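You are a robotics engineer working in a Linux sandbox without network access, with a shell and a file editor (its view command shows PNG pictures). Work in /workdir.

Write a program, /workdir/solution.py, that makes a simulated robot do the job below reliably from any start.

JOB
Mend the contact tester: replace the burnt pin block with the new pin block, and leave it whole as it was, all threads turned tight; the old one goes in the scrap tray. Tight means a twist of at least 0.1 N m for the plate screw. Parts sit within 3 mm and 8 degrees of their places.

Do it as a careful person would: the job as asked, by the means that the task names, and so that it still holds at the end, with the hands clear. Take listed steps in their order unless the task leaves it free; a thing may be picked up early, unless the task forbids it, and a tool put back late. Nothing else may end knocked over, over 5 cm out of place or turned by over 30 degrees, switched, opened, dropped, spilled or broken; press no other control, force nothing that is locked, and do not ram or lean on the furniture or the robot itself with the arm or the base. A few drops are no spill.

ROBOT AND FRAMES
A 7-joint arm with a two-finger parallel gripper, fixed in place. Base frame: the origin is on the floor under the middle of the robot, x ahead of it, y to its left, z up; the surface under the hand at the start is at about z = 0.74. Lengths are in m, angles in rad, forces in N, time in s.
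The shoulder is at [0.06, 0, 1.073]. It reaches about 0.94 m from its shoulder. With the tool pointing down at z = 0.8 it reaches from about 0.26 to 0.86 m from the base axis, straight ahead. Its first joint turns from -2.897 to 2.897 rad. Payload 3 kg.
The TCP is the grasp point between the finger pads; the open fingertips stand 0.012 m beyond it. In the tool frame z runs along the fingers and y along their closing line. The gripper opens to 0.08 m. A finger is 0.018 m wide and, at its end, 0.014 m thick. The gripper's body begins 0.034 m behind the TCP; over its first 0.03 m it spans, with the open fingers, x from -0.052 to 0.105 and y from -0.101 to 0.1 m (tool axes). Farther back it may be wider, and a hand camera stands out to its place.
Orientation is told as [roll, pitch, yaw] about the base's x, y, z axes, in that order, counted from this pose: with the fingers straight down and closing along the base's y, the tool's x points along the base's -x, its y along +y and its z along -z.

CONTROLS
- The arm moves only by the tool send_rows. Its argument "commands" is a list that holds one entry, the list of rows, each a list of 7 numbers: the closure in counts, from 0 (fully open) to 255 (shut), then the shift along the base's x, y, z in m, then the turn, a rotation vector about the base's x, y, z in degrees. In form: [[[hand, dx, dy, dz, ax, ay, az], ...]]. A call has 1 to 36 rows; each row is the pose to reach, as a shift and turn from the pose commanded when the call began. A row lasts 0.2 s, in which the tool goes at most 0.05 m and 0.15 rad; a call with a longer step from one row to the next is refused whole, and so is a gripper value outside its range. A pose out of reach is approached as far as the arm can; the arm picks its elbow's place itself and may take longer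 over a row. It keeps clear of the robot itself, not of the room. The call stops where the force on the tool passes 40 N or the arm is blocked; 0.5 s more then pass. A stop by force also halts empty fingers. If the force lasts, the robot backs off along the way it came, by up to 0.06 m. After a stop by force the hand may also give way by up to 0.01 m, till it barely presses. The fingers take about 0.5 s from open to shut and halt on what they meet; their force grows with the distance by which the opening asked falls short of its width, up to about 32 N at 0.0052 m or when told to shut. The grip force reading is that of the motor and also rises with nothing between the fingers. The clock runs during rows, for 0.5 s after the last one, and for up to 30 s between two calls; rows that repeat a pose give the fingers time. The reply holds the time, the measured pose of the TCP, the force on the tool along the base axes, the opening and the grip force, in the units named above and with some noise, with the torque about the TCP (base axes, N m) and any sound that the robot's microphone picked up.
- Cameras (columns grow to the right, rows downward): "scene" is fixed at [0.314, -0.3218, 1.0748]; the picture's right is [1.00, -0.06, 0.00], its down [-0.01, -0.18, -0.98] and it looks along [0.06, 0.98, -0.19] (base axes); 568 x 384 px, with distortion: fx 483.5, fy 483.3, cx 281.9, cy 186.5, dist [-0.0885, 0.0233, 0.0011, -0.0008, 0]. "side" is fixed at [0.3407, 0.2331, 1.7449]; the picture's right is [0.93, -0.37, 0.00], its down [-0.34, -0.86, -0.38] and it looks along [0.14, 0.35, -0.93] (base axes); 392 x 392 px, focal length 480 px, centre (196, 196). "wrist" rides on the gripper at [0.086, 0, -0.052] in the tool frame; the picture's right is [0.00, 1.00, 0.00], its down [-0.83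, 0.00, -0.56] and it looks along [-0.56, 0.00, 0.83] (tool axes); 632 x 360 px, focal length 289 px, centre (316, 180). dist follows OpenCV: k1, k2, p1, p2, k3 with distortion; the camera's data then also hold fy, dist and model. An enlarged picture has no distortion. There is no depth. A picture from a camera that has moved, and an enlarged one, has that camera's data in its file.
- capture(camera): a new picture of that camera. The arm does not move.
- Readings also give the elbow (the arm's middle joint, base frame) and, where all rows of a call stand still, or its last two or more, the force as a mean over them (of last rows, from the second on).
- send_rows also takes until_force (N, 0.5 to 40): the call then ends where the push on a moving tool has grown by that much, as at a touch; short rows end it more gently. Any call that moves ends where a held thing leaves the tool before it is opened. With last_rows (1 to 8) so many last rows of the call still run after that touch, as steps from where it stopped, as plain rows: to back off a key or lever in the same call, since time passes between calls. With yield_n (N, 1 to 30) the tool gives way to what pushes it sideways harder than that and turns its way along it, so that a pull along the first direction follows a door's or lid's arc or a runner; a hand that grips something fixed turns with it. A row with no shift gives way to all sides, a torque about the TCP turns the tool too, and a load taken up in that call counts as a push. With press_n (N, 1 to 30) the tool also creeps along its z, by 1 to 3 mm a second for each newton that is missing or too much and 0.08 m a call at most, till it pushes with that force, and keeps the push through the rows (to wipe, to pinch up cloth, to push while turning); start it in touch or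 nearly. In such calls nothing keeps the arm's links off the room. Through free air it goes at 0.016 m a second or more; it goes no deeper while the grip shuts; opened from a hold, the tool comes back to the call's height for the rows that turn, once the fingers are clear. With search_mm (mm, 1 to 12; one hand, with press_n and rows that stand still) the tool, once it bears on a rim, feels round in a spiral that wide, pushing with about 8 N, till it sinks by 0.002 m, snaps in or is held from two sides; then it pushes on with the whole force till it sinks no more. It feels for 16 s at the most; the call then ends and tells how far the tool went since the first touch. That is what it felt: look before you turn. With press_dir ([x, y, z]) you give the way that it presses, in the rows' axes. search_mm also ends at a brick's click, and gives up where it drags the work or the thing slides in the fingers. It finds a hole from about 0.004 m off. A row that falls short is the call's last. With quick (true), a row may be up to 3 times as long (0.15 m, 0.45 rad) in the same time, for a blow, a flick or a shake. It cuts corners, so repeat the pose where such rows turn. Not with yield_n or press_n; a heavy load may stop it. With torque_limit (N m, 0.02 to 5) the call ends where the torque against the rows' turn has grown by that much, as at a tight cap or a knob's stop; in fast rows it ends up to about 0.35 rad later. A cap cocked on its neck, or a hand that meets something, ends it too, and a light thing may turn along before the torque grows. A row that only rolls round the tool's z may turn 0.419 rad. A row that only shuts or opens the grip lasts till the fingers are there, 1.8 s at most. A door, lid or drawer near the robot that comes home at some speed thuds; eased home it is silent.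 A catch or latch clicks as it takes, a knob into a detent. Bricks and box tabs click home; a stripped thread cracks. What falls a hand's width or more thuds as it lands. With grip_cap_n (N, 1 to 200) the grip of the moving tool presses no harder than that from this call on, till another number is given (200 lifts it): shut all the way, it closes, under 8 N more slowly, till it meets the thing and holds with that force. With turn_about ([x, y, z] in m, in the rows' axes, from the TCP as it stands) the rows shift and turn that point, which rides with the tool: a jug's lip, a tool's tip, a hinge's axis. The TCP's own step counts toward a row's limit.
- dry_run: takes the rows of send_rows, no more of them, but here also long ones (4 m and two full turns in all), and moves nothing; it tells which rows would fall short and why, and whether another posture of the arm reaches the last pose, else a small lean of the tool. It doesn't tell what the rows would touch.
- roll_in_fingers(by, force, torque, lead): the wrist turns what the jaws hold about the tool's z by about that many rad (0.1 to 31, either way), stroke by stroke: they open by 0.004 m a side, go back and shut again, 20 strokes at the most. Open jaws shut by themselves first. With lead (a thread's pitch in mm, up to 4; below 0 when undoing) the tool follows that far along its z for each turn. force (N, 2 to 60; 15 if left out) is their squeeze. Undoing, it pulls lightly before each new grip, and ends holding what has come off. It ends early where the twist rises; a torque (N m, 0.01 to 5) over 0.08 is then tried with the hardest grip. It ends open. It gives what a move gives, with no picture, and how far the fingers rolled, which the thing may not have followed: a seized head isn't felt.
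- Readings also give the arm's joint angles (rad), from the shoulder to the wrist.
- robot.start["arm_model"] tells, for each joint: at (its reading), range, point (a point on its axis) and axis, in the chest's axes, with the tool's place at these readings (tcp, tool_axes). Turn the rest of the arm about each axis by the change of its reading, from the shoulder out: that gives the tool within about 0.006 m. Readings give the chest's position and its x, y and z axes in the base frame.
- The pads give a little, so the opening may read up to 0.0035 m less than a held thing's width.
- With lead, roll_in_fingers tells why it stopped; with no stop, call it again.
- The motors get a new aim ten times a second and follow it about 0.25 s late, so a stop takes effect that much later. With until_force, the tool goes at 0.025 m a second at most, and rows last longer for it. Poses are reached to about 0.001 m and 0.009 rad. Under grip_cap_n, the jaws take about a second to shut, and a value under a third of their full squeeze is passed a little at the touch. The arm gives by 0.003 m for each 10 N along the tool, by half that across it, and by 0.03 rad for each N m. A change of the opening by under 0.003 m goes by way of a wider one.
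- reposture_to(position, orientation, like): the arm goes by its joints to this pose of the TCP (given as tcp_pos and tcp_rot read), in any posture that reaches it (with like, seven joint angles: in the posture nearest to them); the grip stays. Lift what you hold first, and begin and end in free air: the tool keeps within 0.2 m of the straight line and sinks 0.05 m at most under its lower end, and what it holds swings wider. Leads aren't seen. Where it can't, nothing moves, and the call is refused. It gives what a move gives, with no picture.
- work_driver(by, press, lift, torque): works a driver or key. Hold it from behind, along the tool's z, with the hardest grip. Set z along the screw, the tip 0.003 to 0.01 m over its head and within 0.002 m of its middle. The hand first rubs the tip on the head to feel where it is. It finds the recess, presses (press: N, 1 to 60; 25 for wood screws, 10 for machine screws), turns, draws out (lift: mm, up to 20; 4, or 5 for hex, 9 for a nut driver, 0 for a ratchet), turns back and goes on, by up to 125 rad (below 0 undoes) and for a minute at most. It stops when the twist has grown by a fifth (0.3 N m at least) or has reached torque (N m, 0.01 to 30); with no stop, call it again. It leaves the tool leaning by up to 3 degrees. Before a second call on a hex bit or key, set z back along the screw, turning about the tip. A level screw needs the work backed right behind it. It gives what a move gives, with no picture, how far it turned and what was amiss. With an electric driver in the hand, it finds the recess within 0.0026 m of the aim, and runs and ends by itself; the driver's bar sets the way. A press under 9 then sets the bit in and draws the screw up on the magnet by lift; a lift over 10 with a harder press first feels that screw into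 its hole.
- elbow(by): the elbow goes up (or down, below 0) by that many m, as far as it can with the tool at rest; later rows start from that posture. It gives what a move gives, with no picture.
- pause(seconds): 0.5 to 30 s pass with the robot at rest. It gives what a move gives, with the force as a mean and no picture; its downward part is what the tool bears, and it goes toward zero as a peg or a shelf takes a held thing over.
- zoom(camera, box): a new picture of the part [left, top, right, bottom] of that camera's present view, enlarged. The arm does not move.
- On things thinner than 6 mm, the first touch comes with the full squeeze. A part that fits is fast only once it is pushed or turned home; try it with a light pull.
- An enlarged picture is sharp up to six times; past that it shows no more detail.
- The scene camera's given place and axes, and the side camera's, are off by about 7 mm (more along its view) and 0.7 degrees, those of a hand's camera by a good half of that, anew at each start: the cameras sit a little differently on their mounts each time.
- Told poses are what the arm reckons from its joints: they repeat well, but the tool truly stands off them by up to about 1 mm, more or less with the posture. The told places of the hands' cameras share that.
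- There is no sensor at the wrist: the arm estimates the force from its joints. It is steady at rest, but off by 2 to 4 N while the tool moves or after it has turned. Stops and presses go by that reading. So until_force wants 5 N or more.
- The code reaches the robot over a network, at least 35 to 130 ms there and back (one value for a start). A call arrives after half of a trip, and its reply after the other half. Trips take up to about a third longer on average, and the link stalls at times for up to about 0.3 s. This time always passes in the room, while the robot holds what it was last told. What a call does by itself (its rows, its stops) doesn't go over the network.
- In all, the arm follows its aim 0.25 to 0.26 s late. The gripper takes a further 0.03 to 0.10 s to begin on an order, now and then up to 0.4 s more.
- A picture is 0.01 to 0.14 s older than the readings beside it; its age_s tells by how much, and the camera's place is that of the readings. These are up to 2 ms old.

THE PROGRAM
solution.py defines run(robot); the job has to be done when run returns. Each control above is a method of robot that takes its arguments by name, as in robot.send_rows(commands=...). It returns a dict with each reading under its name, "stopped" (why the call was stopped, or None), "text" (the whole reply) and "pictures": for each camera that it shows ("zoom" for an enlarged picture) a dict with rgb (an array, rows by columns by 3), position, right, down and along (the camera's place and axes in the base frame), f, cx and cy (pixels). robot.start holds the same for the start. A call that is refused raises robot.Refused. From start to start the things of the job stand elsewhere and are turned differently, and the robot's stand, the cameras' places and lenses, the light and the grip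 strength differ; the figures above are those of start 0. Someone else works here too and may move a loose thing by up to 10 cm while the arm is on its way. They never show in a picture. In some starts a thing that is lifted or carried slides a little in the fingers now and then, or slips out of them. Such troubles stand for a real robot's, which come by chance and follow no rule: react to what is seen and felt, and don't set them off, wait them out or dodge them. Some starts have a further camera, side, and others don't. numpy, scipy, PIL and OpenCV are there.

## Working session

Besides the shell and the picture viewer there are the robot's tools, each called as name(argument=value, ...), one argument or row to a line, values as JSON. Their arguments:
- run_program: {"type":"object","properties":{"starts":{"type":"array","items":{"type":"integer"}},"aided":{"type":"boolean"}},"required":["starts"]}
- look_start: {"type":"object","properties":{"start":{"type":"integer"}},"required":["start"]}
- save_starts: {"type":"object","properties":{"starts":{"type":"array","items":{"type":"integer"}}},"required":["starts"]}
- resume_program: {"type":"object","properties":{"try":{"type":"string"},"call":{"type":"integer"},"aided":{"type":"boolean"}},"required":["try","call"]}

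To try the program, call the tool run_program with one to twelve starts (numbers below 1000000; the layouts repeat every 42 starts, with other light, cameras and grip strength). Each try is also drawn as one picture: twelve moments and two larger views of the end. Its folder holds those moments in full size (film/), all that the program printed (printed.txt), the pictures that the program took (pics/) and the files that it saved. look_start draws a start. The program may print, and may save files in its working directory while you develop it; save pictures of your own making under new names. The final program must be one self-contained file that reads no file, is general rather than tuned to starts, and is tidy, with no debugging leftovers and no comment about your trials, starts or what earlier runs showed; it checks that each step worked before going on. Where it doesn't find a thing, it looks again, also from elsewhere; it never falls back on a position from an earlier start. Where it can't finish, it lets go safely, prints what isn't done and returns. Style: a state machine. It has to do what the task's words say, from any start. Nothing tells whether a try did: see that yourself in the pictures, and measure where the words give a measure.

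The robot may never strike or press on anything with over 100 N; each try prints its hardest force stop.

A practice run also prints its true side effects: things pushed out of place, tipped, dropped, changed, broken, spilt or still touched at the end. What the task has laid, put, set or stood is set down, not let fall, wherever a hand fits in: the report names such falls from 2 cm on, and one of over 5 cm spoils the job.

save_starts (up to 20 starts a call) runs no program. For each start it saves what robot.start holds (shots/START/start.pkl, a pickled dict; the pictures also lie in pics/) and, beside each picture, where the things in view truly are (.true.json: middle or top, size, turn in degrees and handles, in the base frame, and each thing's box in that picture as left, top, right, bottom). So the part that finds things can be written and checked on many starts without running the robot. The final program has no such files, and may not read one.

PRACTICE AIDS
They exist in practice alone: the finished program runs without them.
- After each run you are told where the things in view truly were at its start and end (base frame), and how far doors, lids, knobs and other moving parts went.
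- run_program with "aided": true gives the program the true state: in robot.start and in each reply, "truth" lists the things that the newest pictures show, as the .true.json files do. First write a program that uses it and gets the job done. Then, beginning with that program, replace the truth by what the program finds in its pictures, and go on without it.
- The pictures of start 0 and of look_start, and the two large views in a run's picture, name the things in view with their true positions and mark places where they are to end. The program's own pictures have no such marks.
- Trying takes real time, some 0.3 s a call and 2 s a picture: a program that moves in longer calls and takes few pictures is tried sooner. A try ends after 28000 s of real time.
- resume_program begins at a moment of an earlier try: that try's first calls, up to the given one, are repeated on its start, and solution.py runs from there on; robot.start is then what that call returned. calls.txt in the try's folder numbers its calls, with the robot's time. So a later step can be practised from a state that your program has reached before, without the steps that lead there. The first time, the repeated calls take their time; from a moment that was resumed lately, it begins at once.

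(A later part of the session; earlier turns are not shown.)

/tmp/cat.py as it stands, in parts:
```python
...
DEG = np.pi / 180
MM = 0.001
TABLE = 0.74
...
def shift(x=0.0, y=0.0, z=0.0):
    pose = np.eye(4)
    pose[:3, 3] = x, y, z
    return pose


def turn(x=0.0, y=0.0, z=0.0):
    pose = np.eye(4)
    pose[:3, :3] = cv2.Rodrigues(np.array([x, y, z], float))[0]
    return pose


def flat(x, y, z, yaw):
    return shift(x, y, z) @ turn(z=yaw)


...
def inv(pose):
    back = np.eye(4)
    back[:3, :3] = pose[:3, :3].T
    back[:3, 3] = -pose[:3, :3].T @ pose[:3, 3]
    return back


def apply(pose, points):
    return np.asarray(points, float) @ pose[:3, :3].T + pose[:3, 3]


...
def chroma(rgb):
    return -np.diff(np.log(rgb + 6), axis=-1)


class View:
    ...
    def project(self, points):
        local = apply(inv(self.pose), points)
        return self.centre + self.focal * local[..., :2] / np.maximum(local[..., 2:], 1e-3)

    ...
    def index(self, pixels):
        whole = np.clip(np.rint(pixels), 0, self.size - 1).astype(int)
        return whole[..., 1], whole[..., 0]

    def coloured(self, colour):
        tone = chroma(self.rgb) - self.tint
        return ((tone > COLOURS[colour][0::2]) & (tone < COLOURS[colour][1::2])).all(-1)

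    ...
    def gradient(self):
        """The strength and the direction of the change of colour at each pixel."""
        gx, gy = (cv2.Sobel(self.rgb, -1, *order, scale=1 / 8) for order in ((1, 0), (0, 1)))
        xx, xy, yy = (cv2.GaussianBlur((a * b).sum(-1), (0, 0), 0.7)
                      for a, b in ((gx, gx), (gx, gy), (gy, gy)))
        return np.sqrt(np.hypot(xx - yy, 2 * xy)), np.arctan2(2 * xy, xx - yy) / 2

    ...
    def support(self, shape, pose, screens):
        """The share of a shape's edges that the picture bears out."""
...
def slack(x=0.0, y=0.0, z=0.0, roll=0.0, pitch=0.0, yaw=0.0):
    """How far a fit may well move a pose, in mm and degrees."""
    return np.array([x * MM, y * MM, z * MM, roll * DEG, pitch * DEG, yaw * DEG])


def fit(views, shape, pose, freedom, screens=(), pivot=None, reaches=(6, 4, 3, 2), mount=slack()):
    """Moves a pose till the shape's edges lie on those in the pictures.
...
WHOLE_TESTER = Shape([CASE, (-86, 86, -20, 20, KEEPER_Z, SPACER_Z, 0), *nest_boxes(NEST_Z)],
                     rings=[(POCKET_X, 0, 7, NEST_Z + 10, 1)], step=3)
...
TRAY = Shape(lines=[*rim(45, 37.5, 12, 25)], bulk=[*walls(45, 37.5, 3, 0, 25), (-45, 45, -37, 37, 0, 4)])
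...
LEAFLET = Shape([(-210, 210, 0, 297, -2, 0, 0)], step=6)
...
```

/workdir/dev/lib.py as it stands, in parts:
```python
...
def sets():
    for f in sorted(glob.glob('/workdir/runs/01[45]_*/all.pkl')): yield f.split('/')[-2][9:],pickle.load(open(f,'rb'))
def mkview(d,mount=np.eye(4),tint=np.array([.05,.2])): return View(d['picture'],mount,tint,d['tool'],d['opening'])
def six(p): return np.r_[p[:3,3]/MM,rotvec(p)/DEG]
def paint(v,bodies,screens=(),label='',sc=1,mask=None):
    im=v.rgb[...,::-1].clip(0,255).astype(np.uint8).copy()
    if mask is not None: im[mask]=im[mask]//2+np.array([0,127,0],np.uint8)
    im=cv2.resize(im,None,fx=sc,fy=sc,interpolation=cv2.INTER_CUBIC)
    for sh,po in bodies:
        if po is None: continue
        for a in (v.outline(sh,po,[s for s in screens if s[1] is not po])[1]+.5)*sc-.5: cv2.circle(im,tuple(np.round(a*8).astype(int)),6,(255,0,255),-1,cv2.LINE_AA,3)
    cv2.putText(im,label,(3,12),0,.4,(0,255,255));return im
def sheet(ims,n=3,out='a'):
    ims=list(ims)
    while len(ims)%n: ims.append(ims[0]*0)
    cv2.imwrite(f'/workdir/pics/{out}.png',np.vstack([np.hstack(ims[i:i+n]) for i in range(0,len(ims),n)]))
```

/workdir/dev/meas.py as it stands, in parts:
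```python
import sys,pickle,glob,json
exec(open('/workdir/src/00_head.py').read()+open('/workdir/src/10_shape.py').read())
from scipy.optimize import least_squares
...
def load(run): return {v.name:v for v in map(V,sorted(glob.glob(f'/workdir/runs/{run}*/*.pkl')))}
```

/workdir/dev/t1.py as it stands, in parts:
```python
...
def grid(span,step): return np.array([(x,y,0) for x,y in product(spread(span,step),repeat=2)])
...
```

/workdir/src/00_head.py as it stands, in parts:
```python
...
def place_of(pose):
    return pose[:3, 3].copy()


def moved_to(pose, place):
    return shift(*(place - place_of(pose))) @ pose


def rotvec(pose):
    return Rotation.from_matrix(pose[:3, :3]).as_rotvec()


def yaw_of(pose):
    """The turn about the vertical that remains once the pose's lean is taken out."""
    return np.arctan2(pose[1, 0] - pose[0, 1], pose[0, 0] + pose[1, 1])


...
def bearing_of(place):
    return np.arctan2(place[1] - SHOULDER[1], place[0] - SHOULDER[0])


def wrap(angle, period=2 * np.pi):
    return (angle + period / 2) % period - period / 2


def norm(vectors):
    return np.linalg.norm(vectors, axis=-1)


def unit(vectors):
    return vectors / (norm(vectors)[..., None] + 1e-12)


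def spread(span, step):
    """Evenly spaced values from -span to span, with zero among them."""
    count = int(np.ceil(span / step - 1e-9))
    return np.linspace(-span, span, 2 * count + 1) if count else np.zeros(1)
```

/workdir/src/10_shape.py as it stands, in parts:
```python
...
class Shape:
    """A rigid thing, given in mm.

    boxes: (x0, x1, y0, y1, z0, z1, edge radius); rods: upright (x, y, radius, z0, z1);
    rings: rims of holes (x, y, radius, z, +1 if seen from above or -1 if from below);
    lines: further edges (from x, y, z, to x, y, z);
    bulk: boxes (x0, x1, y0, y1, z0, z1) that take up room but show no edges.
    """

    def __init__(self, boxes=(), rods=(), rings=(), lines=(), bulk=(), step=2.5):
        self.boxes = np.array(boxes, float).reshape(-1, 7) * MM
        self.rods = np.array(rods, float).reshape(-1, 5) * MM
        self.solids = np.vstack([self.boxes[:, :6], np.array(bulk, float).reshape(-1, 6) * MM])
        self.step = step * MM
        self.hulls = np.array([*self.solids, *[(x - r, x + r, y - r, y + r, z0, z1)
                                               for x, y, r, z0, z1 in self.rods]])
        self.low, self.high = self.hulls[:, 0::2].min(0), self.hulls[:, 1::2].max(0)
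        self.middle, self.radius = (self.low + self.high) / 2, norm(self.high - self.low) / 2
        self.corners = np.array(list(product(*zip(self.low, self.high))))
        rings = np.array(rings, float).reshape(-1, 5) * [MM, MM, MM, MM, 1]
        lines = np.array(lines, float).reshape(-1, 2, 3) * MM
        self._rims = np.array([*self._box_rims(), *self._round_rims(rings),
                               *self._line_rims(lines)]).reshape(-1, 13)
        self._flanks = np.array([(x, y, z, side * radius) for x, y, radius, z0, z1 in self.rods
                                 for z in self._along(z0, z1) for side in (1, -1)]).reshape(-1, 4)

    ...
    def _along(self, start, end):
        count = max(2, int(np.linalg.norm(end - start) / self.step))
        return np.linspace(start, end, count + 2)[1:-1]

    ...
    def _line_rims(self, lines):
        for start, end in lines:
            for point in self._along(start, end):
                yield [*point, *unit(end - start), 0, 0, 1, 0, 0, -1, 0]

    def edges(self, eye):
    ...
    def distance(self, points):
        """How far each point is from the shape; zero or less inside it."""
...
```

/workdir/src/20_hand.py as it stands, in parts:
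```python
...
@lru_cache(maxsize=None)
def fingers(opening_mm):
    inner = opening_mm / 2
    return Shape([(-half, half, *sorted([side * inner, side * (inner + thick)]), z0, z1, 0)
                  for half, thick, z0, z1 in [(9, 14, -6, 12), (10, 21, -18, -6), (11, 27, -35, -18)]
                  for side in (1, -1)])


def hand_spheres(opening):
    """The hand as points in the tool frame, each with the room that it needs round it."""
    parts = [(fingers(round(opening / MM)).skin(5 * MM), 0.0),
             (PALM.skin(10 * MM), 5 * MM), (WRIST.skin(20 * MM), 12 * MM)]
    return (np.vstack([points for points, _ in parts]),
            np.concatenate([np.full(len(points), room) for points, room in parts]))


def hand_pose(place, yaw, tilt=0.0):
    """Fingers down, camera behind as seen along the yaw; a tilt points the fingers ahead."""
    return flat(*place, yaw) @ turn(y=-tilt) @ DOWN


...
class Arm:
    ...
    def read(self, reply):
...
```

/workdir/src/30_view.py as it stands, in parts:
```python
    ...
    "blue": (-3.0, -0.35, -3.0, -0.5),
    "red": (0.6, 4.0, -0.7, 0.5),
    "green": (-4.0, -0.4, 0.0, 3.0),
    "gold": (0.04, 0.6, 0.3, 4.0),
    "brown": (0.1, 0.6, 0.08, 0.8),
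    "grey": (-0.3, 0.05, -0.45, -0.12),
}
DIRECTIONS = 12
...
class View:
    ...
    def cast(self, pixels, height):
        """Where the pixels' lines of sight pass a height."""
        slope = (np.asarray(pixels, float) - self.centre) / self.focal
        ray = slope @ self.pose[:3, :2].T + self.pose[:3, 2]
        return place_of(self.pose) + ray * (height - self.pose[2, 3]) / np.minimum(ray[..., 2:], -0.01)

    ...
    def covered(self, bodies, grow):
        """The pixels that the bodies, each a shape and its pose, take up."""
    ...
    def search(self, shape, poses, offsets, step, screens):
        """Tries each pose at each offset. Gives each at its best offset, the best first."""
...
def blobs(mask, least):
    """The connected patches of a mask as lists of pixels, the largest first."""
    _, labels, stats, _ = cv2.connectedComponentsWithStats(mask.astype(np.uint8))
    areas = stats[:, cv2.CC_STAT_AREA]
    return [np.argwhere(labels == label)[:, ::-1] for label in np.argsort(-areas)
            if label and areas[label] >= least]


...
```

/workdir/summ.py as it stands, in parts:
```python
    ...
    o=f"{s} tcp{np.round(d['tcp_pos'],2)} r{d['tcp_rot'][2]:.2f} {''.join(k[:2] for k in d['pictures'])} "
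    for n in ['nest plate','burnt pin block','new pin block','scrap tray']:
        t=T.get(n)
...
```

View /workdir/pics/a.png

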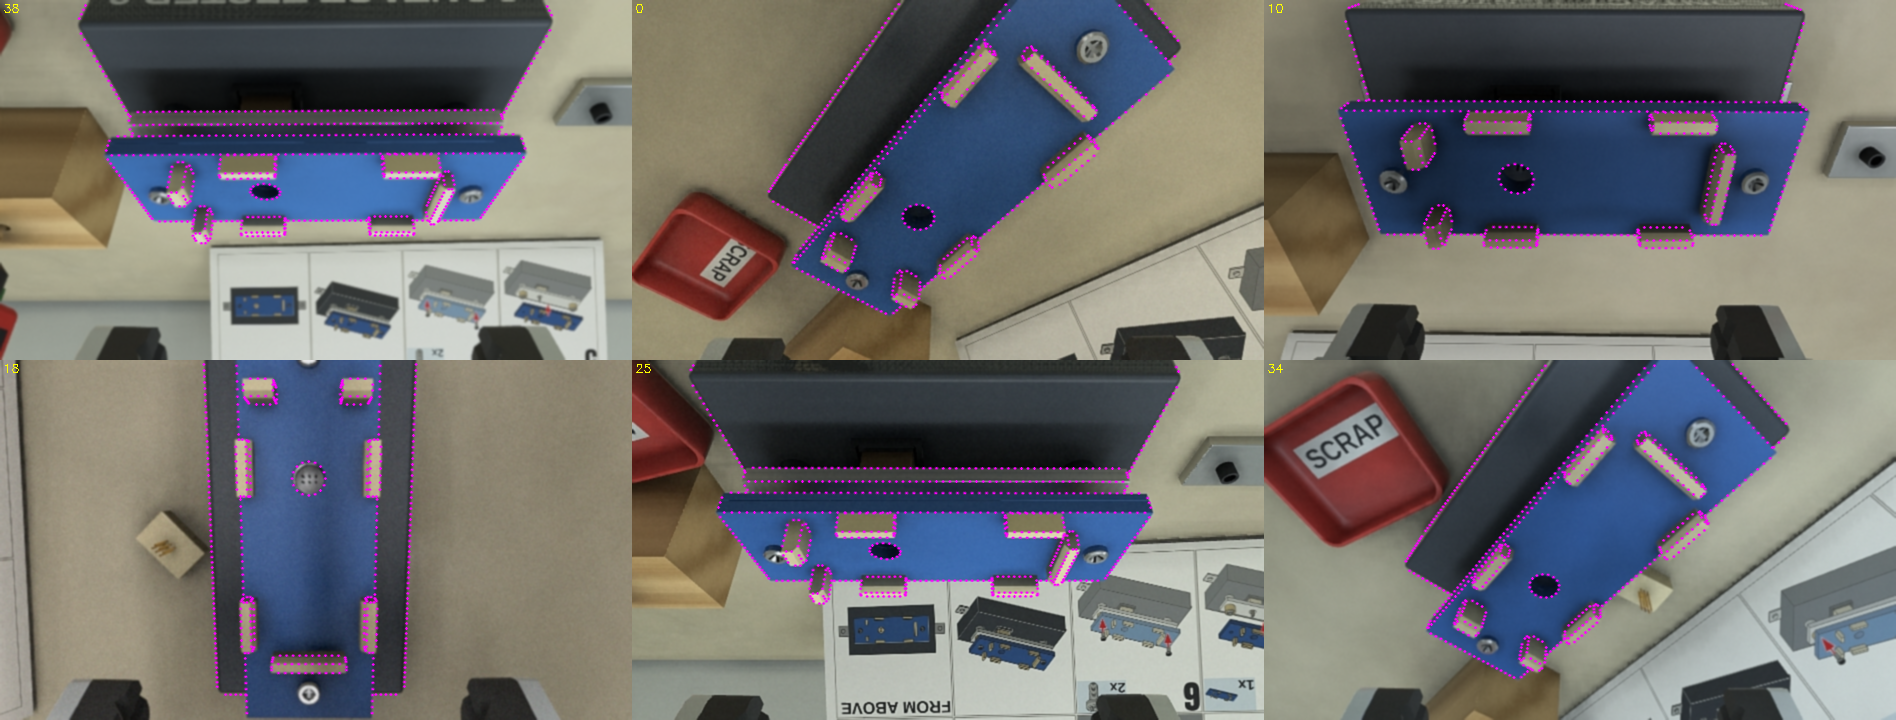

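```bash
cd /workdir/dev; cat > t2.py <<'EOF'
from lib import *
cal=pickle.load(open('cal.pkl','rb'));ims=[]
for name,d in sets():
    mount,T=cal[name]; vs=[mkview(d[k],mount) for k in d if k not in('T',) and not(k=='s45' and 's0' in d)]
    tr={t['name']:t for k in d if k!='T' for t in d[k]['truth'] if 'centre' in t}
    L=tr['leaflet']; P=flat(*L['centre'][:2],TABLE,L['yaw']*DEG)@shift(0,-.096,0.001)@turn(x=64*DEG)
    P0=P
    P=fit(vs,LEAFLET,P,slack(10,10,10,5,0,0),[(WHOLE_TESTER,T)],pivot=P,reaches=(10,8,5,3,2))
    t=tr['scrap tray'];Q=flat(*t['centre'][:2],TABLE,t['yaw']*DEG)
    Q2=fit(vs,TRAY,Q,slack(3,3,3,0,0,2),[(WHOLE_TESTER,T)])
    print(name,L['size'],six(inv(P0)@P),round(P[2,3],4),np.array([v.support(LEAFLET,P,[(WHOLE_TESTER,T)]) for v in vs[:3]]),six(inv(Q)@Q2),np.array([v.support(TRAY,Q2,[(WHOLE_TESTER,T)]) for v in vs[:3]]))
    v=vs[1]; pts=apply(T,[(x,y,0) for x in np.linspace(-.3,.3,20) for y in np.linspace(-.3,-.1,10)]); c=np.median(v.rgb[v.index(v.project(pts))],0)
    w=np.median(v.rgb[v.index(v.project(apply(P,[(x,y,0) for x in np.linspace(-.2,.2,20) for y in(.01,.02,.03)])))],0)
    print('    table',c,chroma(c),'white',chroma(w)-chroma(c),[round(v.grain,1) for v in vs])
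    if name in('0','25'): ims+=[paint(v,[(LEAFLET,P),(TRAY,Q2)]) for v in(vs[0],vs[1],vs[4])]
sheet(ims)
EOF
python t2.py
```

```text
38 [0.42, 0.193, 0.265] [ 2.79  3.62 -0.34 -1.6  -0.   -0.  ] 0.7441 [0.97 0.   1.  ] [ 1.61 -0.43 -3.21  0.    0.    0.02] [1.   1.   0.85]
    table [160.97 159.77 137.45] [0.01 0.14] white [0. 0.] [0.6, 0.6, 0.7, 1.1, 0.7, 0.8, 0.5]
0 [0.42, 0.193, 0.265] [-1.92  4.33  3.02 -4.24  0.    0.  ] 0.7462 [0.91 0.35 1.  ] [-1.89  0.03 -0.35  0.    0.   -0.1 ] [0.91 0.87 0.68]
    table [126.31 119.54  95.21] [0.05 0.22] white [-0.01 -0.01] [1.2, 1.1, 1.3, 1.5, 1.3, 1.3, 1.1, 1.1]
10 [0.42, 0.193, 0.265] [-0.59  3.16  2.25 -3.17 -0.   -0.  ] 0.7448 [0.85 0.   1.  ] [ 2.43 -2.17 -2.76  0.    0.   -0.45] [1.   0.93 0.85]
    table [124.52 120.22 103.34] [0.03 0.14] white [-0.01  0.01] [0.8, 0.6, 0.8, 1.1, 0.7, 0.8, 0.7, 0.6]
18 [0.42, 0.193, 0.265] [-1.1   4.19  0.15 -3.34  0.    0.  ] 0.7448 [0.87 0.3  0.85] [-0.89  1.14 -1.79  0.    0.   -0.3 ] [1.   0.9  0.98]
    table [121.62 114.69  96.7 ] [0.06 0.16] white [-0.01 -0.03] [1.4, 1.3, 1.5, 1.7, 1.5, 1.6, 1.4, 1.3]
25 [0.42, 0.193, 0.265] [-0.54  4.05  2.33 -3.77  0.    0.  ] 0.7457 [0.99 0.84 1.  ] [ 0.07 -0.05 -0.54  0.    0.   -0.46] [0.72 0.8  0.68]
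    table [155.54 154.65 131.22] [0.01 0.16] white [-0.03 -0.1 ] [1.1, 0.9, 1.1, 1.4, 1.1, 1.3, 0.9, 1.0]
34 [0.42, 0.193, 0.265] [ 1.43  4.39  1.32 -3.5   0.    0.  ] 0.7455 [0.87 0.94 0.97] [-0.94 -0.8  -1.76  0.    0.   -0.38] [0.82 0.5  0.77]
    table [149.12 152.02 135.68] [-0.02  0.11] white [-0.03 -0.1 ] [0.8, 0.7, 0.8, 1.2, 1.0, 1.2, 0.9, 0.8]
39 [0.42, 0.193, 0.265] [ 0.87  3.55  1.9  -3.12 -0.   -0.  ] 0.745 [0.89 0.   1.  ] [ 1.18  1.21 -0.92  0.    0.    0.33] [0.72 0.73 0.58]
    table [144.21 134.54 105.77] [0.07 0.23] white [-0.    0.01] [0.6, 0.6, 0.7, 1.0, 0.7, 0.8, 0.7, 0.6]
5 [0.42, 0.193, 0.265] [ 0.43  3.19  0.26 -3.14 -0.   -0.  ] 0.744 [1. 0. 1.] [ 0.46  0.21 -1.08  0.    0.   -1.25] [0.99 0.9  0.92]
    table [128.92 127.54 108.99] [0.01 0.15] white [0.   0.01] [0.9, 0.9, 1.0, 1.3, 1.0, 1.1, 0.9, 0.9]
7 [0.42, 0.193, 0.265] [ 0.94  4.48  2.39 -3.25  0.    0.  ] 0.7461 [1.   0.   0.91] [-0.85  1.48 -2.31  0.    0.   -0.36] [0.7  0.98 0.96]
    table [163.69 164.64 150.62] [-0.01  0.09] white [ 0. -0.] [1.5, 1.3, 1.5, 1.8, 1.5, 1.6, 1.4, 1.4]
```

View /workdir/pics/a.png

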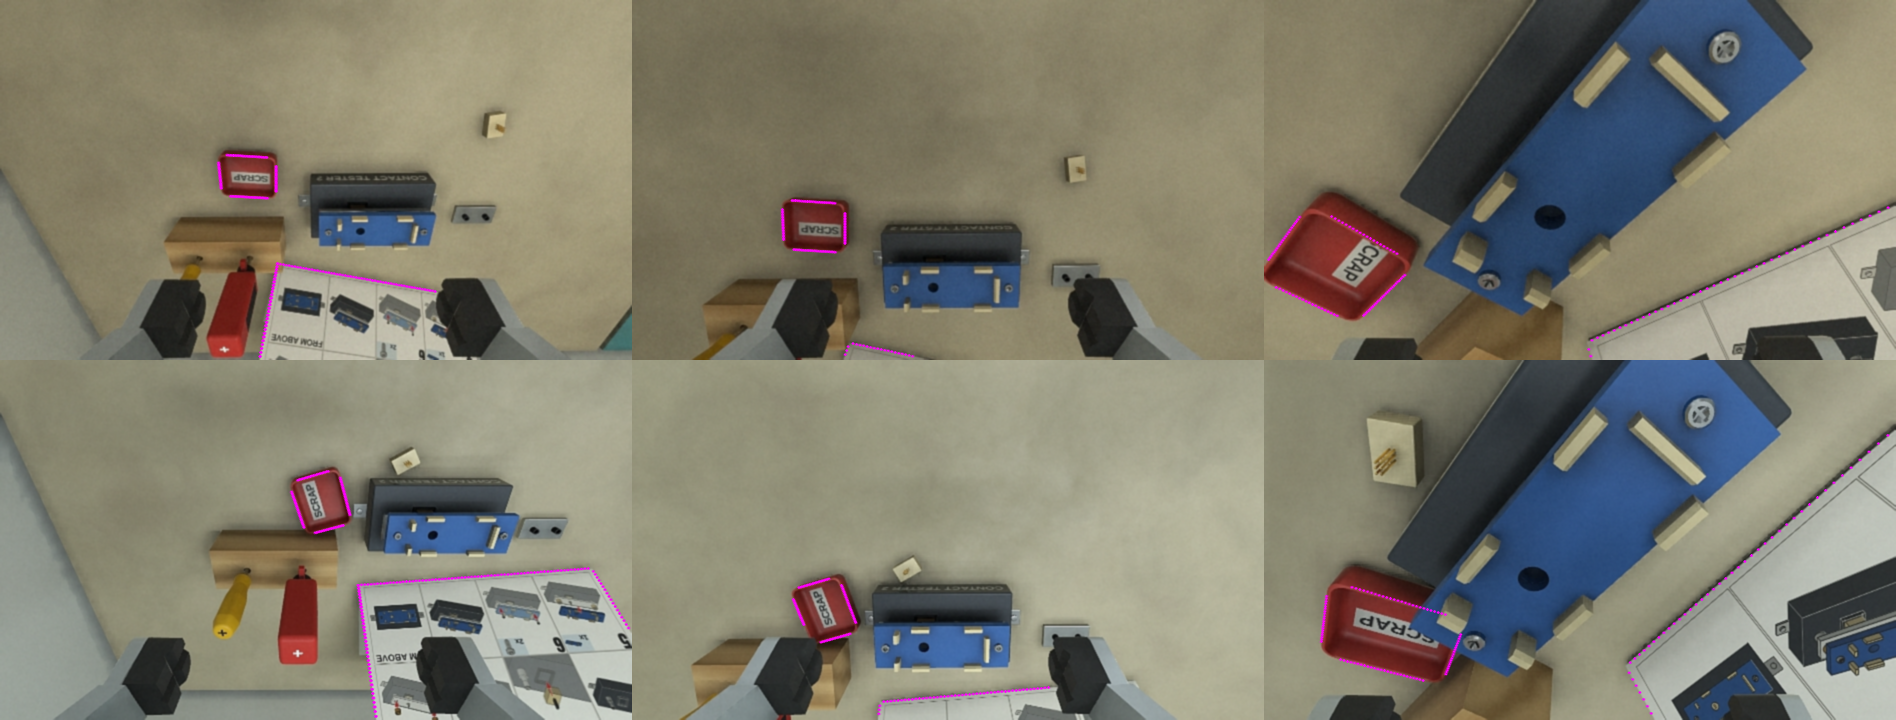

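```bash
cd /workdir/dev; cat > t3.py <<'EOF'
from lib import *
cal=pickle.load(open('cal.pkl','rb'));ims=[]
for name,d in sets():
    mount,T=cal[name]; v=mkview(d['front'],mount)
    pts=apply(T,[(x,y,0) for x in np.linspace(-.3,.3,20) for y in np.linspace(-.3,-.1,10)]); tint=chroma(np.median(v.rgb[v.index(v.project(pts))],0))
    v=mkview(d['back'],mount,tint)
    im=paint(v,[],label=name)//2
    im[v.edges]=(120,120,120); im[v.gradient[0]>max(4*v.grain,3)]=(255,255,255)
    im[v.coloured('brown')]=(0,70,140);im[v.coloured('gold')]=(0,255,255);im[v.coloured('red')]=(0,0,255);im[v.coloured('blue')]=(255,0,0);im[v.coloured('green')]=(0,255,0)
    ims.append(im)
    if name in('25','34'):
        L=[t for t in d['back']['truth'] if t['name']=='leaflet'][0]; P=flat(*L['centre'][:2],TABLE,L['yaw']*DEG)@shift(0,-.096,0.005)@turn(x=60.5*DEG)
        P=fit([v],LEAFLET,P,slack(10,10,0,0,0,3),[(WHOLE_TESTER,T)])
        g=np.array([[(x,y,0) for x in range(-220,221)] for y in range(-10,300)])*MM
        r=cv2.remap(v.rgb,v.project(apply(P,g)).astype(np.float32),None,1).mean(-1)
        from scipy.signal import find_peaks
        print(find_peaks(-np.median(r[18:30],0),prominence=6)[0]-220,find_peaks(-np.median(r[:,20:36],1),prominence=6)[0]-10,find_peaks(-np.median(r[:,-36:-20],1),prominence=6)[0]-10)
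sheet(ims[:6])
EOF
python t3.py
```

```text
[-202 -101   -1  100  201  214] [ -3   6  49 118 128 135 196 207] [ -3   6  65 126 135]
[-202 -101    0  101  201  214] [ -4  47 118 128 135 200] [ 64 130 168 180]
```

View /workdir/pics/a.png

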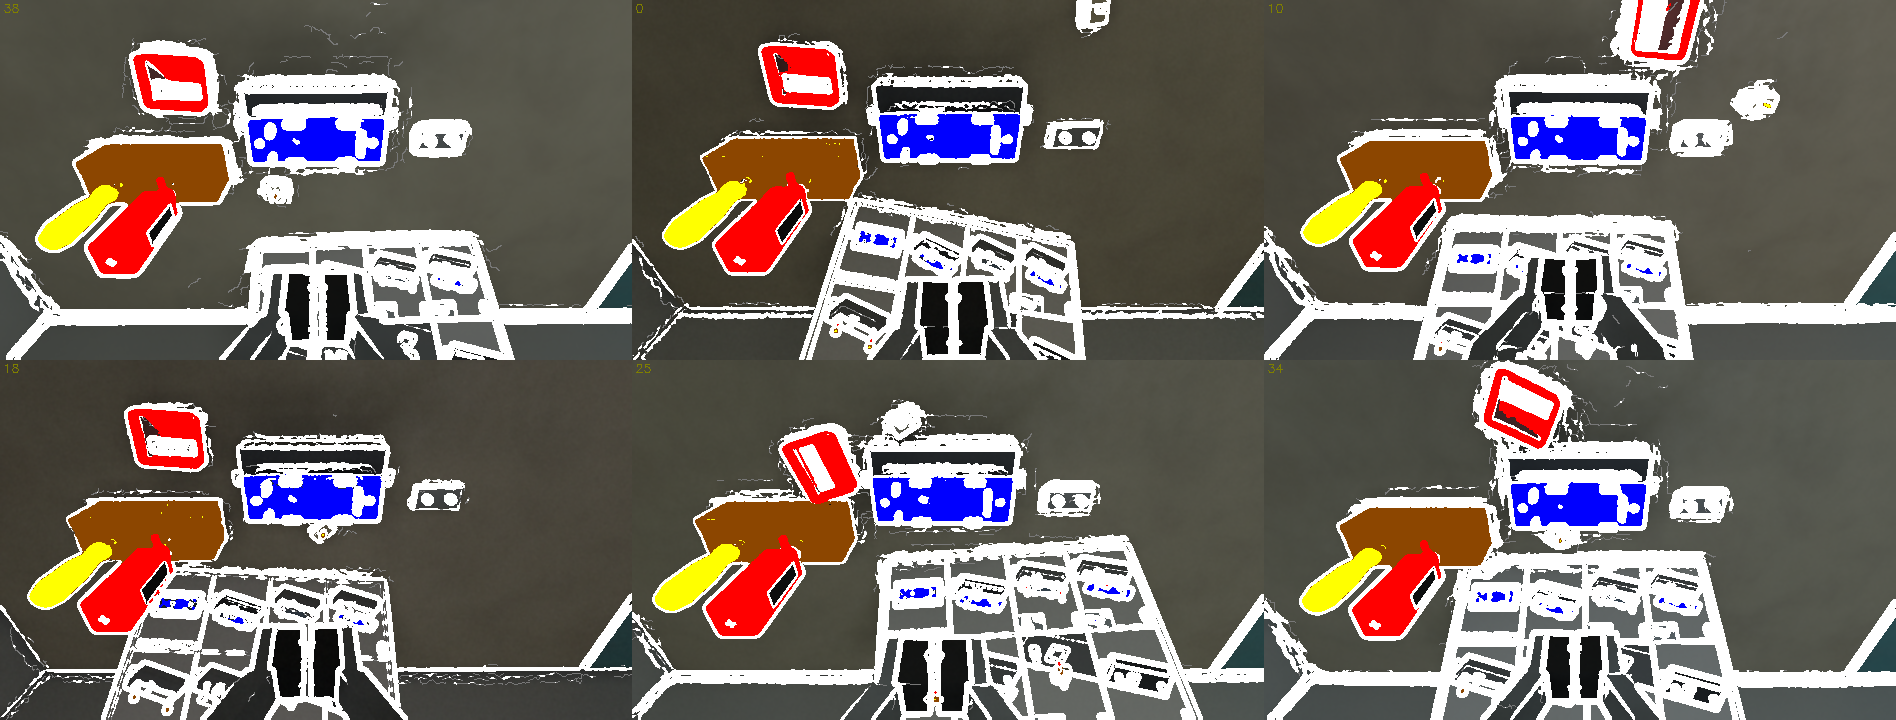

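```bash
cd /workdir; python - <<'EOF'
import re
s=open('src/10_shape.py').read()
s=s.replace("""    lines: further edges (from x, y, z, to x, y, z);
""","""    lines: level edges (x0, y0, x1, y1, z, +1 or -1 likewise), with a wall's face to their right;
""")
s=s.replace("lines = np.array(lines, float).reshape(-1, 2, 3) * MM","lines = np.array(lines, float).reshape(-1, 6) * [MM, MM, MM, MM, MM, 1]")
s=s.replace("""        for start, end in lines:
            for point in self._along(start, end):
                yield [*point, *unit(end - start), 0, 0, 1, 0, 0, -1, 0]
""","""        for x0, y0, x1, y1, z, facing in lines:
            c, s = unit(np.array([x1 - x0, y1 - y0]))
            for point in self._along(np.array([x0, y0, z]), np.array([x1, y1, z])):
                yield [*point, c, s, 0, 0, 0, facing, s, -c, 0, 0]
""")
open('src/10_shape.py','w').write(s)
s=open('src/20_hand.py').read()
s=s.replace('''def fingers(opening_mm):
    inner = opening_mm / 2
    return Shape([(-half, half, *sorted([side * inner, side * (inner + thick)]), z0, z1, 0)
''','''def fingers(opening_mm, room=0):
    inner = opening_mm / 2
    return Shape([(-half - room, half + room, *sorted([side * inner, side * (inner + thick + room)]), z0, z1, 0)
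''').replace("for side in (1, -1)])","for side in (1, -1)], step=50)").replace("fingers(round(opening / MM)).skin","fingers(round(opening / MM), 2.5).skin")
open('src/20_hand.py','w').write(s)
s=open('src/30_view.py').read()
s=s.replace('"red": (0.6,','"red": (0.42,').replace('    "grey": (-0.3, 0.05, -0.45, -0.12),\n','').replace('"gold": (0.04, 0.6,','"gold": (0.04, 0.42,').replace('"brown": (0.1, 0.6,','"brown": (0.1, 0.42,')
open('src/30_view.py','w').write(s)
s=open('src/00_head.py').read()
s=s.replace('''def rotvec(pose):''','''def raised(pose, height):
    return shift(z=height) @ pose


def spun(pose, yaw):
    return moved_to(turn(z=yaw) @ pose, place_of(pose))


def rotvec(pose):''')
s+='''def grid(span_x, span_y, step):
    return np.array(list(product(spread(span_x, step), spread(span_y, step), [0.0])))


'''
open('src/00_head.py','w').write(s)
EOF
cat > src/40_things.py <<'EOF'
# ---------------------------------------------------------------- the things, in mm

POST_X, POCKET_X = 72, 23.5
POCKET_Z, KEEPER_Z, SPACER_Z, NEST_Z, POST_TOP, SCREW_Z = 40, 56, 64, 78, 82, 88
SCREW_HEAD, SCREW_TRAVEL = 4, 6
TRAY_FLOOR, RACK_FLOOR, RACK_TOP = 4, 6, 70
BAR_Z, BAR_IN, BAR_OUT = 102.5, 21, 31


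def both_sides(x0, x1, y0, y1, z0, z1):
    return [(x0, x1, y0, y1, z0, z1, 0), (x0, x1, -y1, -y0, z0, z1, 0)]


def nest_boxes(z):
    return [(-86, 86, -29, 29, z, z + 10, 0), (-59.2, -55.1, -16.1, 16.1, z + 10, z + 19, 0),
            *both_sides(16.1, 38.3, 24.6, 28.7, z + 10, z + 19),
            *both_sides(-50.1, -27.8, 24.6, 28.7, z + 10, z + 19),
            *both_sides(53.3, 59.4, 13, 24.1, z + 10, z + 25)]


def walls(half_x, half_y, thick, z0, z1, x=0):
    return [(x - half_x, x - half_x + thick, -half_y, half_y, z0, z1),
            (x + half_x - thick, x + half_x, -half_y, half_y, z0, z1),
            (x - half_x, x + half_x, -half_y, thick - half_y, z0, z1),
            (x - half_x, x + half_x, half_y - thick, half_y, z0, z1)]


def rim(half_x, half_y, corner, z, facing):
    sides = [(corner - half_x, -half_y, half_x - corner, -half_y),
             (half_x, corner - half_y, half_x, half_y - corner)]
    return [(*np.multiply(side, sign), z, facing) for side in sides for sign in (1, -1)]


CASE = (-100, 100, -55, 55, 0, POCKET_Z, 2)
WHOLE_TESTER = Shape([CASE, (-86, 86, -20, 20, KEEPER_Z, SPACER_Z, 0), *nest_boxes(NEST_Z)],
                     rings=[(POCKET_X, 0, 7, SCREW_Z, 1)], step=3)
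BASE = Shape([CASE], rods=[(x, 0, *size) for x in (POST_X, -POST_X)
                           for size in [(9, POCKET_Z, KEEPER_Z), (6, KEEPER_Z, POST_TOP - 0.5)]],
             bulk=[*walls(16.5, 22.5, 3.9, POCKET_Z, POCKET_Z + 6, POCKET_X), (-118, 118, -10, 10, 0, 7)])
NEST = Shape(nest_boxes(0), rings=[(POCKET_X, 0, 7, 10, 1)],
             bulk=[(x - 5, x + 5, -5, 5, 10, 20) for x in (POST_X, -POST_X)])
KEEPER = Shape([(-86, 86, -20, 20, 0, 8, 0)],
               rings=[(x, 0, radius, z, facing) for z, facing in [(8, 1), (0, -1)]
                      for x, radius in [(POST_X, 6.5), (-POST_X, 6.5), (POCKET_X, 7)]])
SPACER = Shape(rods=[(0, 0, 10, 0, 14)], rings=[(0, 0, 7.2, 14, 1), (0, 0, 7.2, 0, -1)], step=1.5)
BLOCK = Shape([(-12, 12, -18, 18, 0, 16, 1)], bulk=[(-3, 3, -4.5, 4.5, 16, 36)], step=1.5)
SCREW = Shape(rods=[(0, 0, 5.5, 0, SCREW_HEAD)], step=1)
TRAY = Shape(lines=[*rim(45, 37.5, 12, 24, 1), *rim(44, 36.5, 12, 1, -1)],
             bulk=[*walls(45, 37.5, 4, 0, 25), (-45, 45, -37, 37, 0, TRAY_FLOOR)])
STAND = Shape([(-36, 36, -18, 18, 0, 8, 1)], rods=[(x, 0, 4.85, 8, 18) for x in (18, -18)])
RACK = Shape([(-52.5, 137.5, -35, 35, 0, RACK_TOP, 0)], rings=[(0, 0, 5.3, RACK_TOP, 1)],
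             bulk=[(69, 103, -17, 17, RACK_TOP, 198)], step=4)
LEAFLET = Shape([(-210, 210, 0, 297, -2, 0, 0)], step=6,
                lines=[(-200, 130, 200, 130, 0, 1), *[(x, 8, x, 250, 0, 1) for x in (-101, 0, 101)]])
DRIVER = Shape([(-21, 21, -21, 21, 112, 220, 4)], rods=[(0, 0, 14.5, 94, 112), (0, 0, 3.25, 8, 88)],
               bulk=[(-1, 1, -1, 1, 0, 8)])


def grasps(width, yaws, tip_height, tilts, alongs=(0,), cost=0.0):
    """Ways to hold a thing from above, each as (cost, hand pose in the thing's frame, width).

    The fingertips end tip_height over the thing's foot, a distance along from its middle.
    """
    for yaw, tilt, along in product(np.multiply(yaws, DEG), np.multiply(tilts, DEG), alongs):
        height = tip_height + 12 * np.cos(tilt) + 9 * abs(np.sin(tilt))
        place = np.array([along * abs(np.cos(yaw)), along * abs(np.sin(yaw)), height]) * MM
        yield cost + 3 * abs(tilt) + 0.1 * abs(along), hand_pose(place, yaw, tilt), width * MM


TILTS = (0, 15, -15, 30, -30, 45, -45)
NEST_GRASPS = [*grasps(58, (0, 180), 1.5, TILTS[:3], (-6,))]
KEEPER_GRASPS = [*grasps(40, (0, 180), 1.2, TILTS[:3], (-4,))]
SPACER_GRASPS = [*grasps(20, range(0, 360, 45), 1.5, TILTS)]
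BLOCK_GRASPS = [grasp for tip_height, cost in [(2, 0.0), (7, 0.1)] for grasp in
                [*grasps(24, (90, 270), tip_height, TILTS, (0, 6, -6, 11, -11), cost),
                 *grasps(36, (0, 180), tip_height, TILTS, (0, 6, -6), cost + 0.3)]]
DRIVER_GRASPS = [(0.03 * tilt, hand_pose((0, 0, 199 * MM), yaw * DEG, tilt * DEG), 42 * MM)
                 for yaw in range(0, 360, 90) for tilt in range(0, 44, 4)]


class Thing:
    """Something on the table; its pose is None while it is not known."""

    def __init__(self, name, shape, colour=None, period=360, holds=(), rests=(np.eye(4),), core=None):
        self.name, self.shape, self.colour = name, shape, colour
        self.period = period * DEG
        self.grasps = holds
        self.rests = rests
        self.core = shape.middle if core is None else np.array(core) * MM
        self.pose = None
        self.home = None

    def middle(self):
        return apply(self.pose, self.shape.middle)


EOF
cat > src/50_scene.py <<'EOF'
# ---------------------------------------------------------------- the scene

SURE, LIKELY = 0.7, 0.45


class Scene:
    """Where the things are, as the pictures tell it."""

    def __init__(self):
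        self.base = Thing("tester", BASE)
        self.nest = Thing("nest plate", NEST, "blue", holds=NEST_GRASPS)
        self.keeper = Thing("keeper plate", KEEPER, holds=KEEPER_GRASPS)
        self.spacers = [Thing(f"{side} spacer", SPACER, "gold", 1, SPACER_GRASPS) for side in ("right", "left")]
        self.burnt = Thing("burnt pin block", BLOCK, "brown", 180, BLOCK_GRASPS, core=(0, 0, 10))
        self.fresh = Thing("new pin block", BLOCK, None, 180, BLOCK_GRASPS, core=(0, 0, 10))
        self.tray = Thing("scrap tray", TRAY, "red", 180)
        self.driver = Thing("electric driver", DRIVER, "red", 90, DRIVER_GRASPS,
                            rests=[shift(z=RACK_FLOOR * MM)], core=(0, 0, 166))
        self.rack = Thing("driver rack", RACK)
        self.stand = Thing("screw stand", STAND, period=180)
        self.leaflet = Thing("leaflet", LEAFLET, rests=[shift(z=5 * MM) @ turn(x=60.5 * DEG)], core=(0, 30, 0))
        self.things = [self.base, self.nest, self.keeper, *self.spacers, self.burnt, self.fresh,
                       self.tray, self.driver, self.rack, self.stand, self.leaflet]

    def set_tester(self, pose):
        self.base.pose = pose
        for part, x, z in [(self.nest, 0, NEST_Z), (self.keeper, 0, KEEPER_Z), (self.burnt, POCKET_X, POCKET_Z),
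                           (self.spacers[0], POST_X, SPACER_Z), (self.spacers[1], -POST_X, SPACER_Z)]:
            part.pose = part.home = pose @ shift(x * MM, 0, z * MM)
        self.fresh.home = self.burnt.home

    @property
    def bench(self):
        """A frame at the tester's foot, with x leading away from the robot."""
        outward = bearing_of(place_of(self.base.pose))
        return flat(*place_of(self.base.pose), outward + wrap(yaw_of(self.base.pose) + 90 * DEG - outward, np.pi))

    def bodies(self, *but):
        return [(thing.shape, thing.pose) for thing in self.things if thing.pose is not None and thing not in but]

    def room(self, points, *but):
        """How far each point is from the nearest thing, up to 0.05 m."""
        room = np.full(len(points), 0.05)
        for shape, pose in self.bodies(*but):
            local = apply(inv(pose), points)
            near = np.flatnonzero(((local > shape.low - 0.05) & (local < shape.high + 0.05)).all(1))
            room[near] = np.minimum(room[near], shape.distance(local[near]))
        return room

    def clutter(self, view, *but):
        """The pixels near edges that no known thing accounts for."""
        known = view.covered([*self.bodies(*but), (view.fingers, view.tool)], 4 * MM)
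        stray = view.edges & (view.gradient[0] > 2.5 + 3 * view.grain) & ~known
        rows, columns = np.nonzero(stray)
        places = apply(inv(self.bench), view.cast(np.column_stack([columns, rows]), TABLE))
        stray[rows, columns] = (np.abs(places[:, :2]) < [0.36, 0.5]).all(1)
        return cv2.dilate(stray.astype(np.uint8), np.ones((7, 7), np.uint8)) > 0

    def best_fit(self, view, thing, poses, offsets, step, freedom, pivot=None):
        """The support and the pose of the best fit among some poses and offsets."""
        screens, fits = self.bodies(thing), [(0.0, None)]
        for pose in view.search(thing.shape, poses, offsets, step, screens)[:4]:
            reach = 3 + step * view.focal / norm(apply(pose, thing.core) - place_of(view.pose))
            pose = fit([view], thing.shape, pose, freedom, screens, pivot, np.geomspace(reach, 2, 4))
            fits.append((view.support(thing.shape, pose, screens), pose))
        return max(fits, key=lambda entry: entry[0])

    def find(self, view, thing, freedom=slack(5, 5, 0.5, 0, 0, 6)):
        """Looks for a thing all over a picture. Gives the best fit's support and pose."""
        if thing.colour:
            mask = view.coloured(thing.colour) & ~view.covered(self.lookalikes(thing), 3 * MM)
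            mask = cv2.morphologyEx(mask.astype(np.uint8), cv2.MORPH_CLOSE, np.ones((7, 7), np.uint8))
        else:
            mask = self.clutter(view, thing)
        fits = [(0.0, None)]
        for patch, rest in product(blobs(mask, 40)[:5], thing.rests):
            core = apply(rest, thing.core)
            radius = norm((apply(rest, thing.shape.corners) - core)[:, :2]).max()
            places = view.cast(patch, TABLE + core[2])
            middle, half = (places.max(0) + places.min(0)) / 2, np.ptp(places, axis=0)[:2] / 2
            if not 0.3 * radius < norm(half) < 0.1 + 2 * radius:
                continue
            step = np.clip(radius / 12, 2 * MM, 10 * MM)
            poses = [flat(*middle, yaw) @ shift(*-core) @ rest for yaw in np.arange(0, thing.period, 7.5 * DEG)]
            offsets = grid(*(0.5 * radius + np.maximum(half - 0.7 * radius, 0)), step)
            fits.append(self.best_fit(view, thing, poses, offsets, step, freedom))
        return max(fits, key=lambda entry: entry[0])

    def lookalikes(self, thing):
        """The known things that may show the same colour as this one."""
        return [(other.shape, other.pose) for other in self.things if other is not thing and other.pose is not None
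                and (other.colour == thing.colour or other in (self.leaflet, self.rack) and thing.colour != "red")]

    def refind(self, view, thing, freedom=slack(3, 3, 0.5, 0, 0, 4)):
        """Looks for a thing near its last known pose."""
        turns = spread(9 * DEG, 3 * DEG) if thing.period > DEG else [0.0]
        freedom = freedom * [1, 1, 1, 1, 1, thing.period > DEG]
        return self.best_fit(view, thing, [spun(thing.pose, yaw) for yaw in turns],
                             grid(9 * MM, 9 * MM, 1.5 * MM), 1.5 * MM, freedom)


EOF
cat > dev/t4.py <<'EOF'
from lib import *
cal=pickle.load(open('cal.pkl','rb'));ims=[]
for name,d in sets():
    mount,T=cal[name]; v=mkview(d['front'],mount)
    S=Scene(); t=time.time()
    s,p=S.find(mkview(d['s0' if 's0' in d else 's45']),Thing('t',WHOLE_TESTER,'blue',core=(0,0,88)),slack(10,10,8,0,0,6))
    o='%s tester %.2f %s'%(name,s,six(inv(T)@p)[[0,1,5]].round())
    S.set_tester(T)
    pts=apply(T,[(x,y,0) for x in np.linspace(-.3,.3,20) for y in np.linspace(-.3,-.1,10)]); tint=chroma(np.median(v.rgb[v.index(v.project(pts))],0))
    vs=[mkview(d[k],mount,tint) for k in('back','front')]
    tr={t['name']:t for k in d if k!='T' for t in d[k]['truth'] if 'centre' in t}
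    for th,tn in((S.driver,'electric cross screwdriver'),(S.rack,None),(S.tray,'scrap tray'),(S.leaflet,'leaflet'),(S.stand,'screw stand'),(S.fresh,'new pin block')):
        if th is S.rack: r=[S.best_fit(vs[0],th,[flat(*S.driver.pose[:2,3],TABLE,y*DEG) for y in range(0,360,4)],grid(.008,.008,.004),.004,slack(5,5,.5,0,0,4))]
        else: r=[S.find(v,th) for v in (vs if th in(S.tray,S.fresh) else vs[:1])]
        s,th.pose=max(r,key=lambda e:e[0])
        o+=' |%s %s'%(th.name[-4:],np.array([a for a,b in r]))
        if tn and th.pose is not None: o+=str(((th.middle()-tr[tn]['centre'])[:2]/MM).round())+str(round(wrap(yaw_of(th.pose)-tr[tn]['yaw']*DEG,th.period)/DEG))
    print(o,round(time.time()-t,1))
    ims.append(paint(vs[0],S.bodies(),S.bodies(),name,mask=S.clutter(vs[0])))
sheet(ims[:6])
EOF
cd dev; python t4.py
```

```text
38 tester 0.78 [-5.  3.  0.] |iver [0.53][-0. -3.]20 |rack [0.81] |tray [0.82 0.93][-1. -1.]-1 |flet [0.81][-21.  -4.]0 |tand [0.82][ -77. -200.]-1 |lock [0.8  0.73][142.  12.]-86 5.2
0 tester 0.85 [-2. -3.  0.] |iver [0.58][-0.  1.]-16 |rack [0.87] |tray [0.87 0.95][-1.  1.]0 |flet [0.84][-19. -10.]0 |tand [0.92][-1.  1.]0 |lock [0.93 0.88][-1.  1.]0 5.4
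10 tester 0.73 [ 3.  3. -0.] |iver [0.57][-2. -1.]18 |rack [0.88] |tray [0.72 0.93][-3.  0.]0 |flet [0.88][-16. -15.]0 |tand [0.93][-2.  1.]0 |lock [0.91 0.82][-2.  1.]0 8.9
18 tester 0.83 [2. 0. 0.] |iver [0.57][3. 1.]-17 |rack [0.87] |tray [0.94 0.95][0. 1.]0 |flet [0.81][-15. -11.]0 |tand [0.95][  46. -140.]-1 |lock [0.82 0.67][ 63. 101.]-48 11.5
25 tester 0.85 [ 7.  0. -0.] |iver [0.69][2. 1.]-4 |rack [0.91] |tray [0.83 0.82][-0. -1.]0 |flet [0.74][-10. -10.]-3 |tand [0.93][-1.  1.]0 |lock [0.74 0.64][-1.  1.]1 9.6
34 tester 0.77 [ 1. 11. -0.] |iver [0.72][-251.  -22.]-25 |rack [0.43] |tray [0.41 0.84][-6. -9.]90 |flet [0.81][-13. -16.]0 |tand [0.84][1. 0.]2 |lock [0.92 0.68][1. 1.]-4 11.8
39 tester 0.82 [-1.  3.  1.] |iver [0.61][ 1. -0.]-6 |rack [0.89] |tray [0.88 0.85][-2. -6.]90 |flet [0.83][-16. -15.]0 |tand [0.89][-0. -1.]0 |lock [0.86 0.62][275. 155.]-67 12.2
5 tester 0.82 [ 4. -4. -0.] |iver [0.54][ 2. -0.]20 |rack [0.82] |tray [0.82 0.87][ 2. 11.]-90 |flet [0.84][-14. -16.]0 |tand [0.91][-0. -1.]0 |lock [0.86 0.83][ 0. -0.]0 11.0
7 tester 0.73 [-2. -0. -0.] |iver [0.68][-244.  -17.]8 |rack [0.43] |tray [0.51 0.65][ 9. -0.]90 |flet [0.67][-10. -12.]-2 |tand [0.89][ 1. -1.]-1 |lock [0.79 0.61][ 0. -0.]-1 8.3
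```

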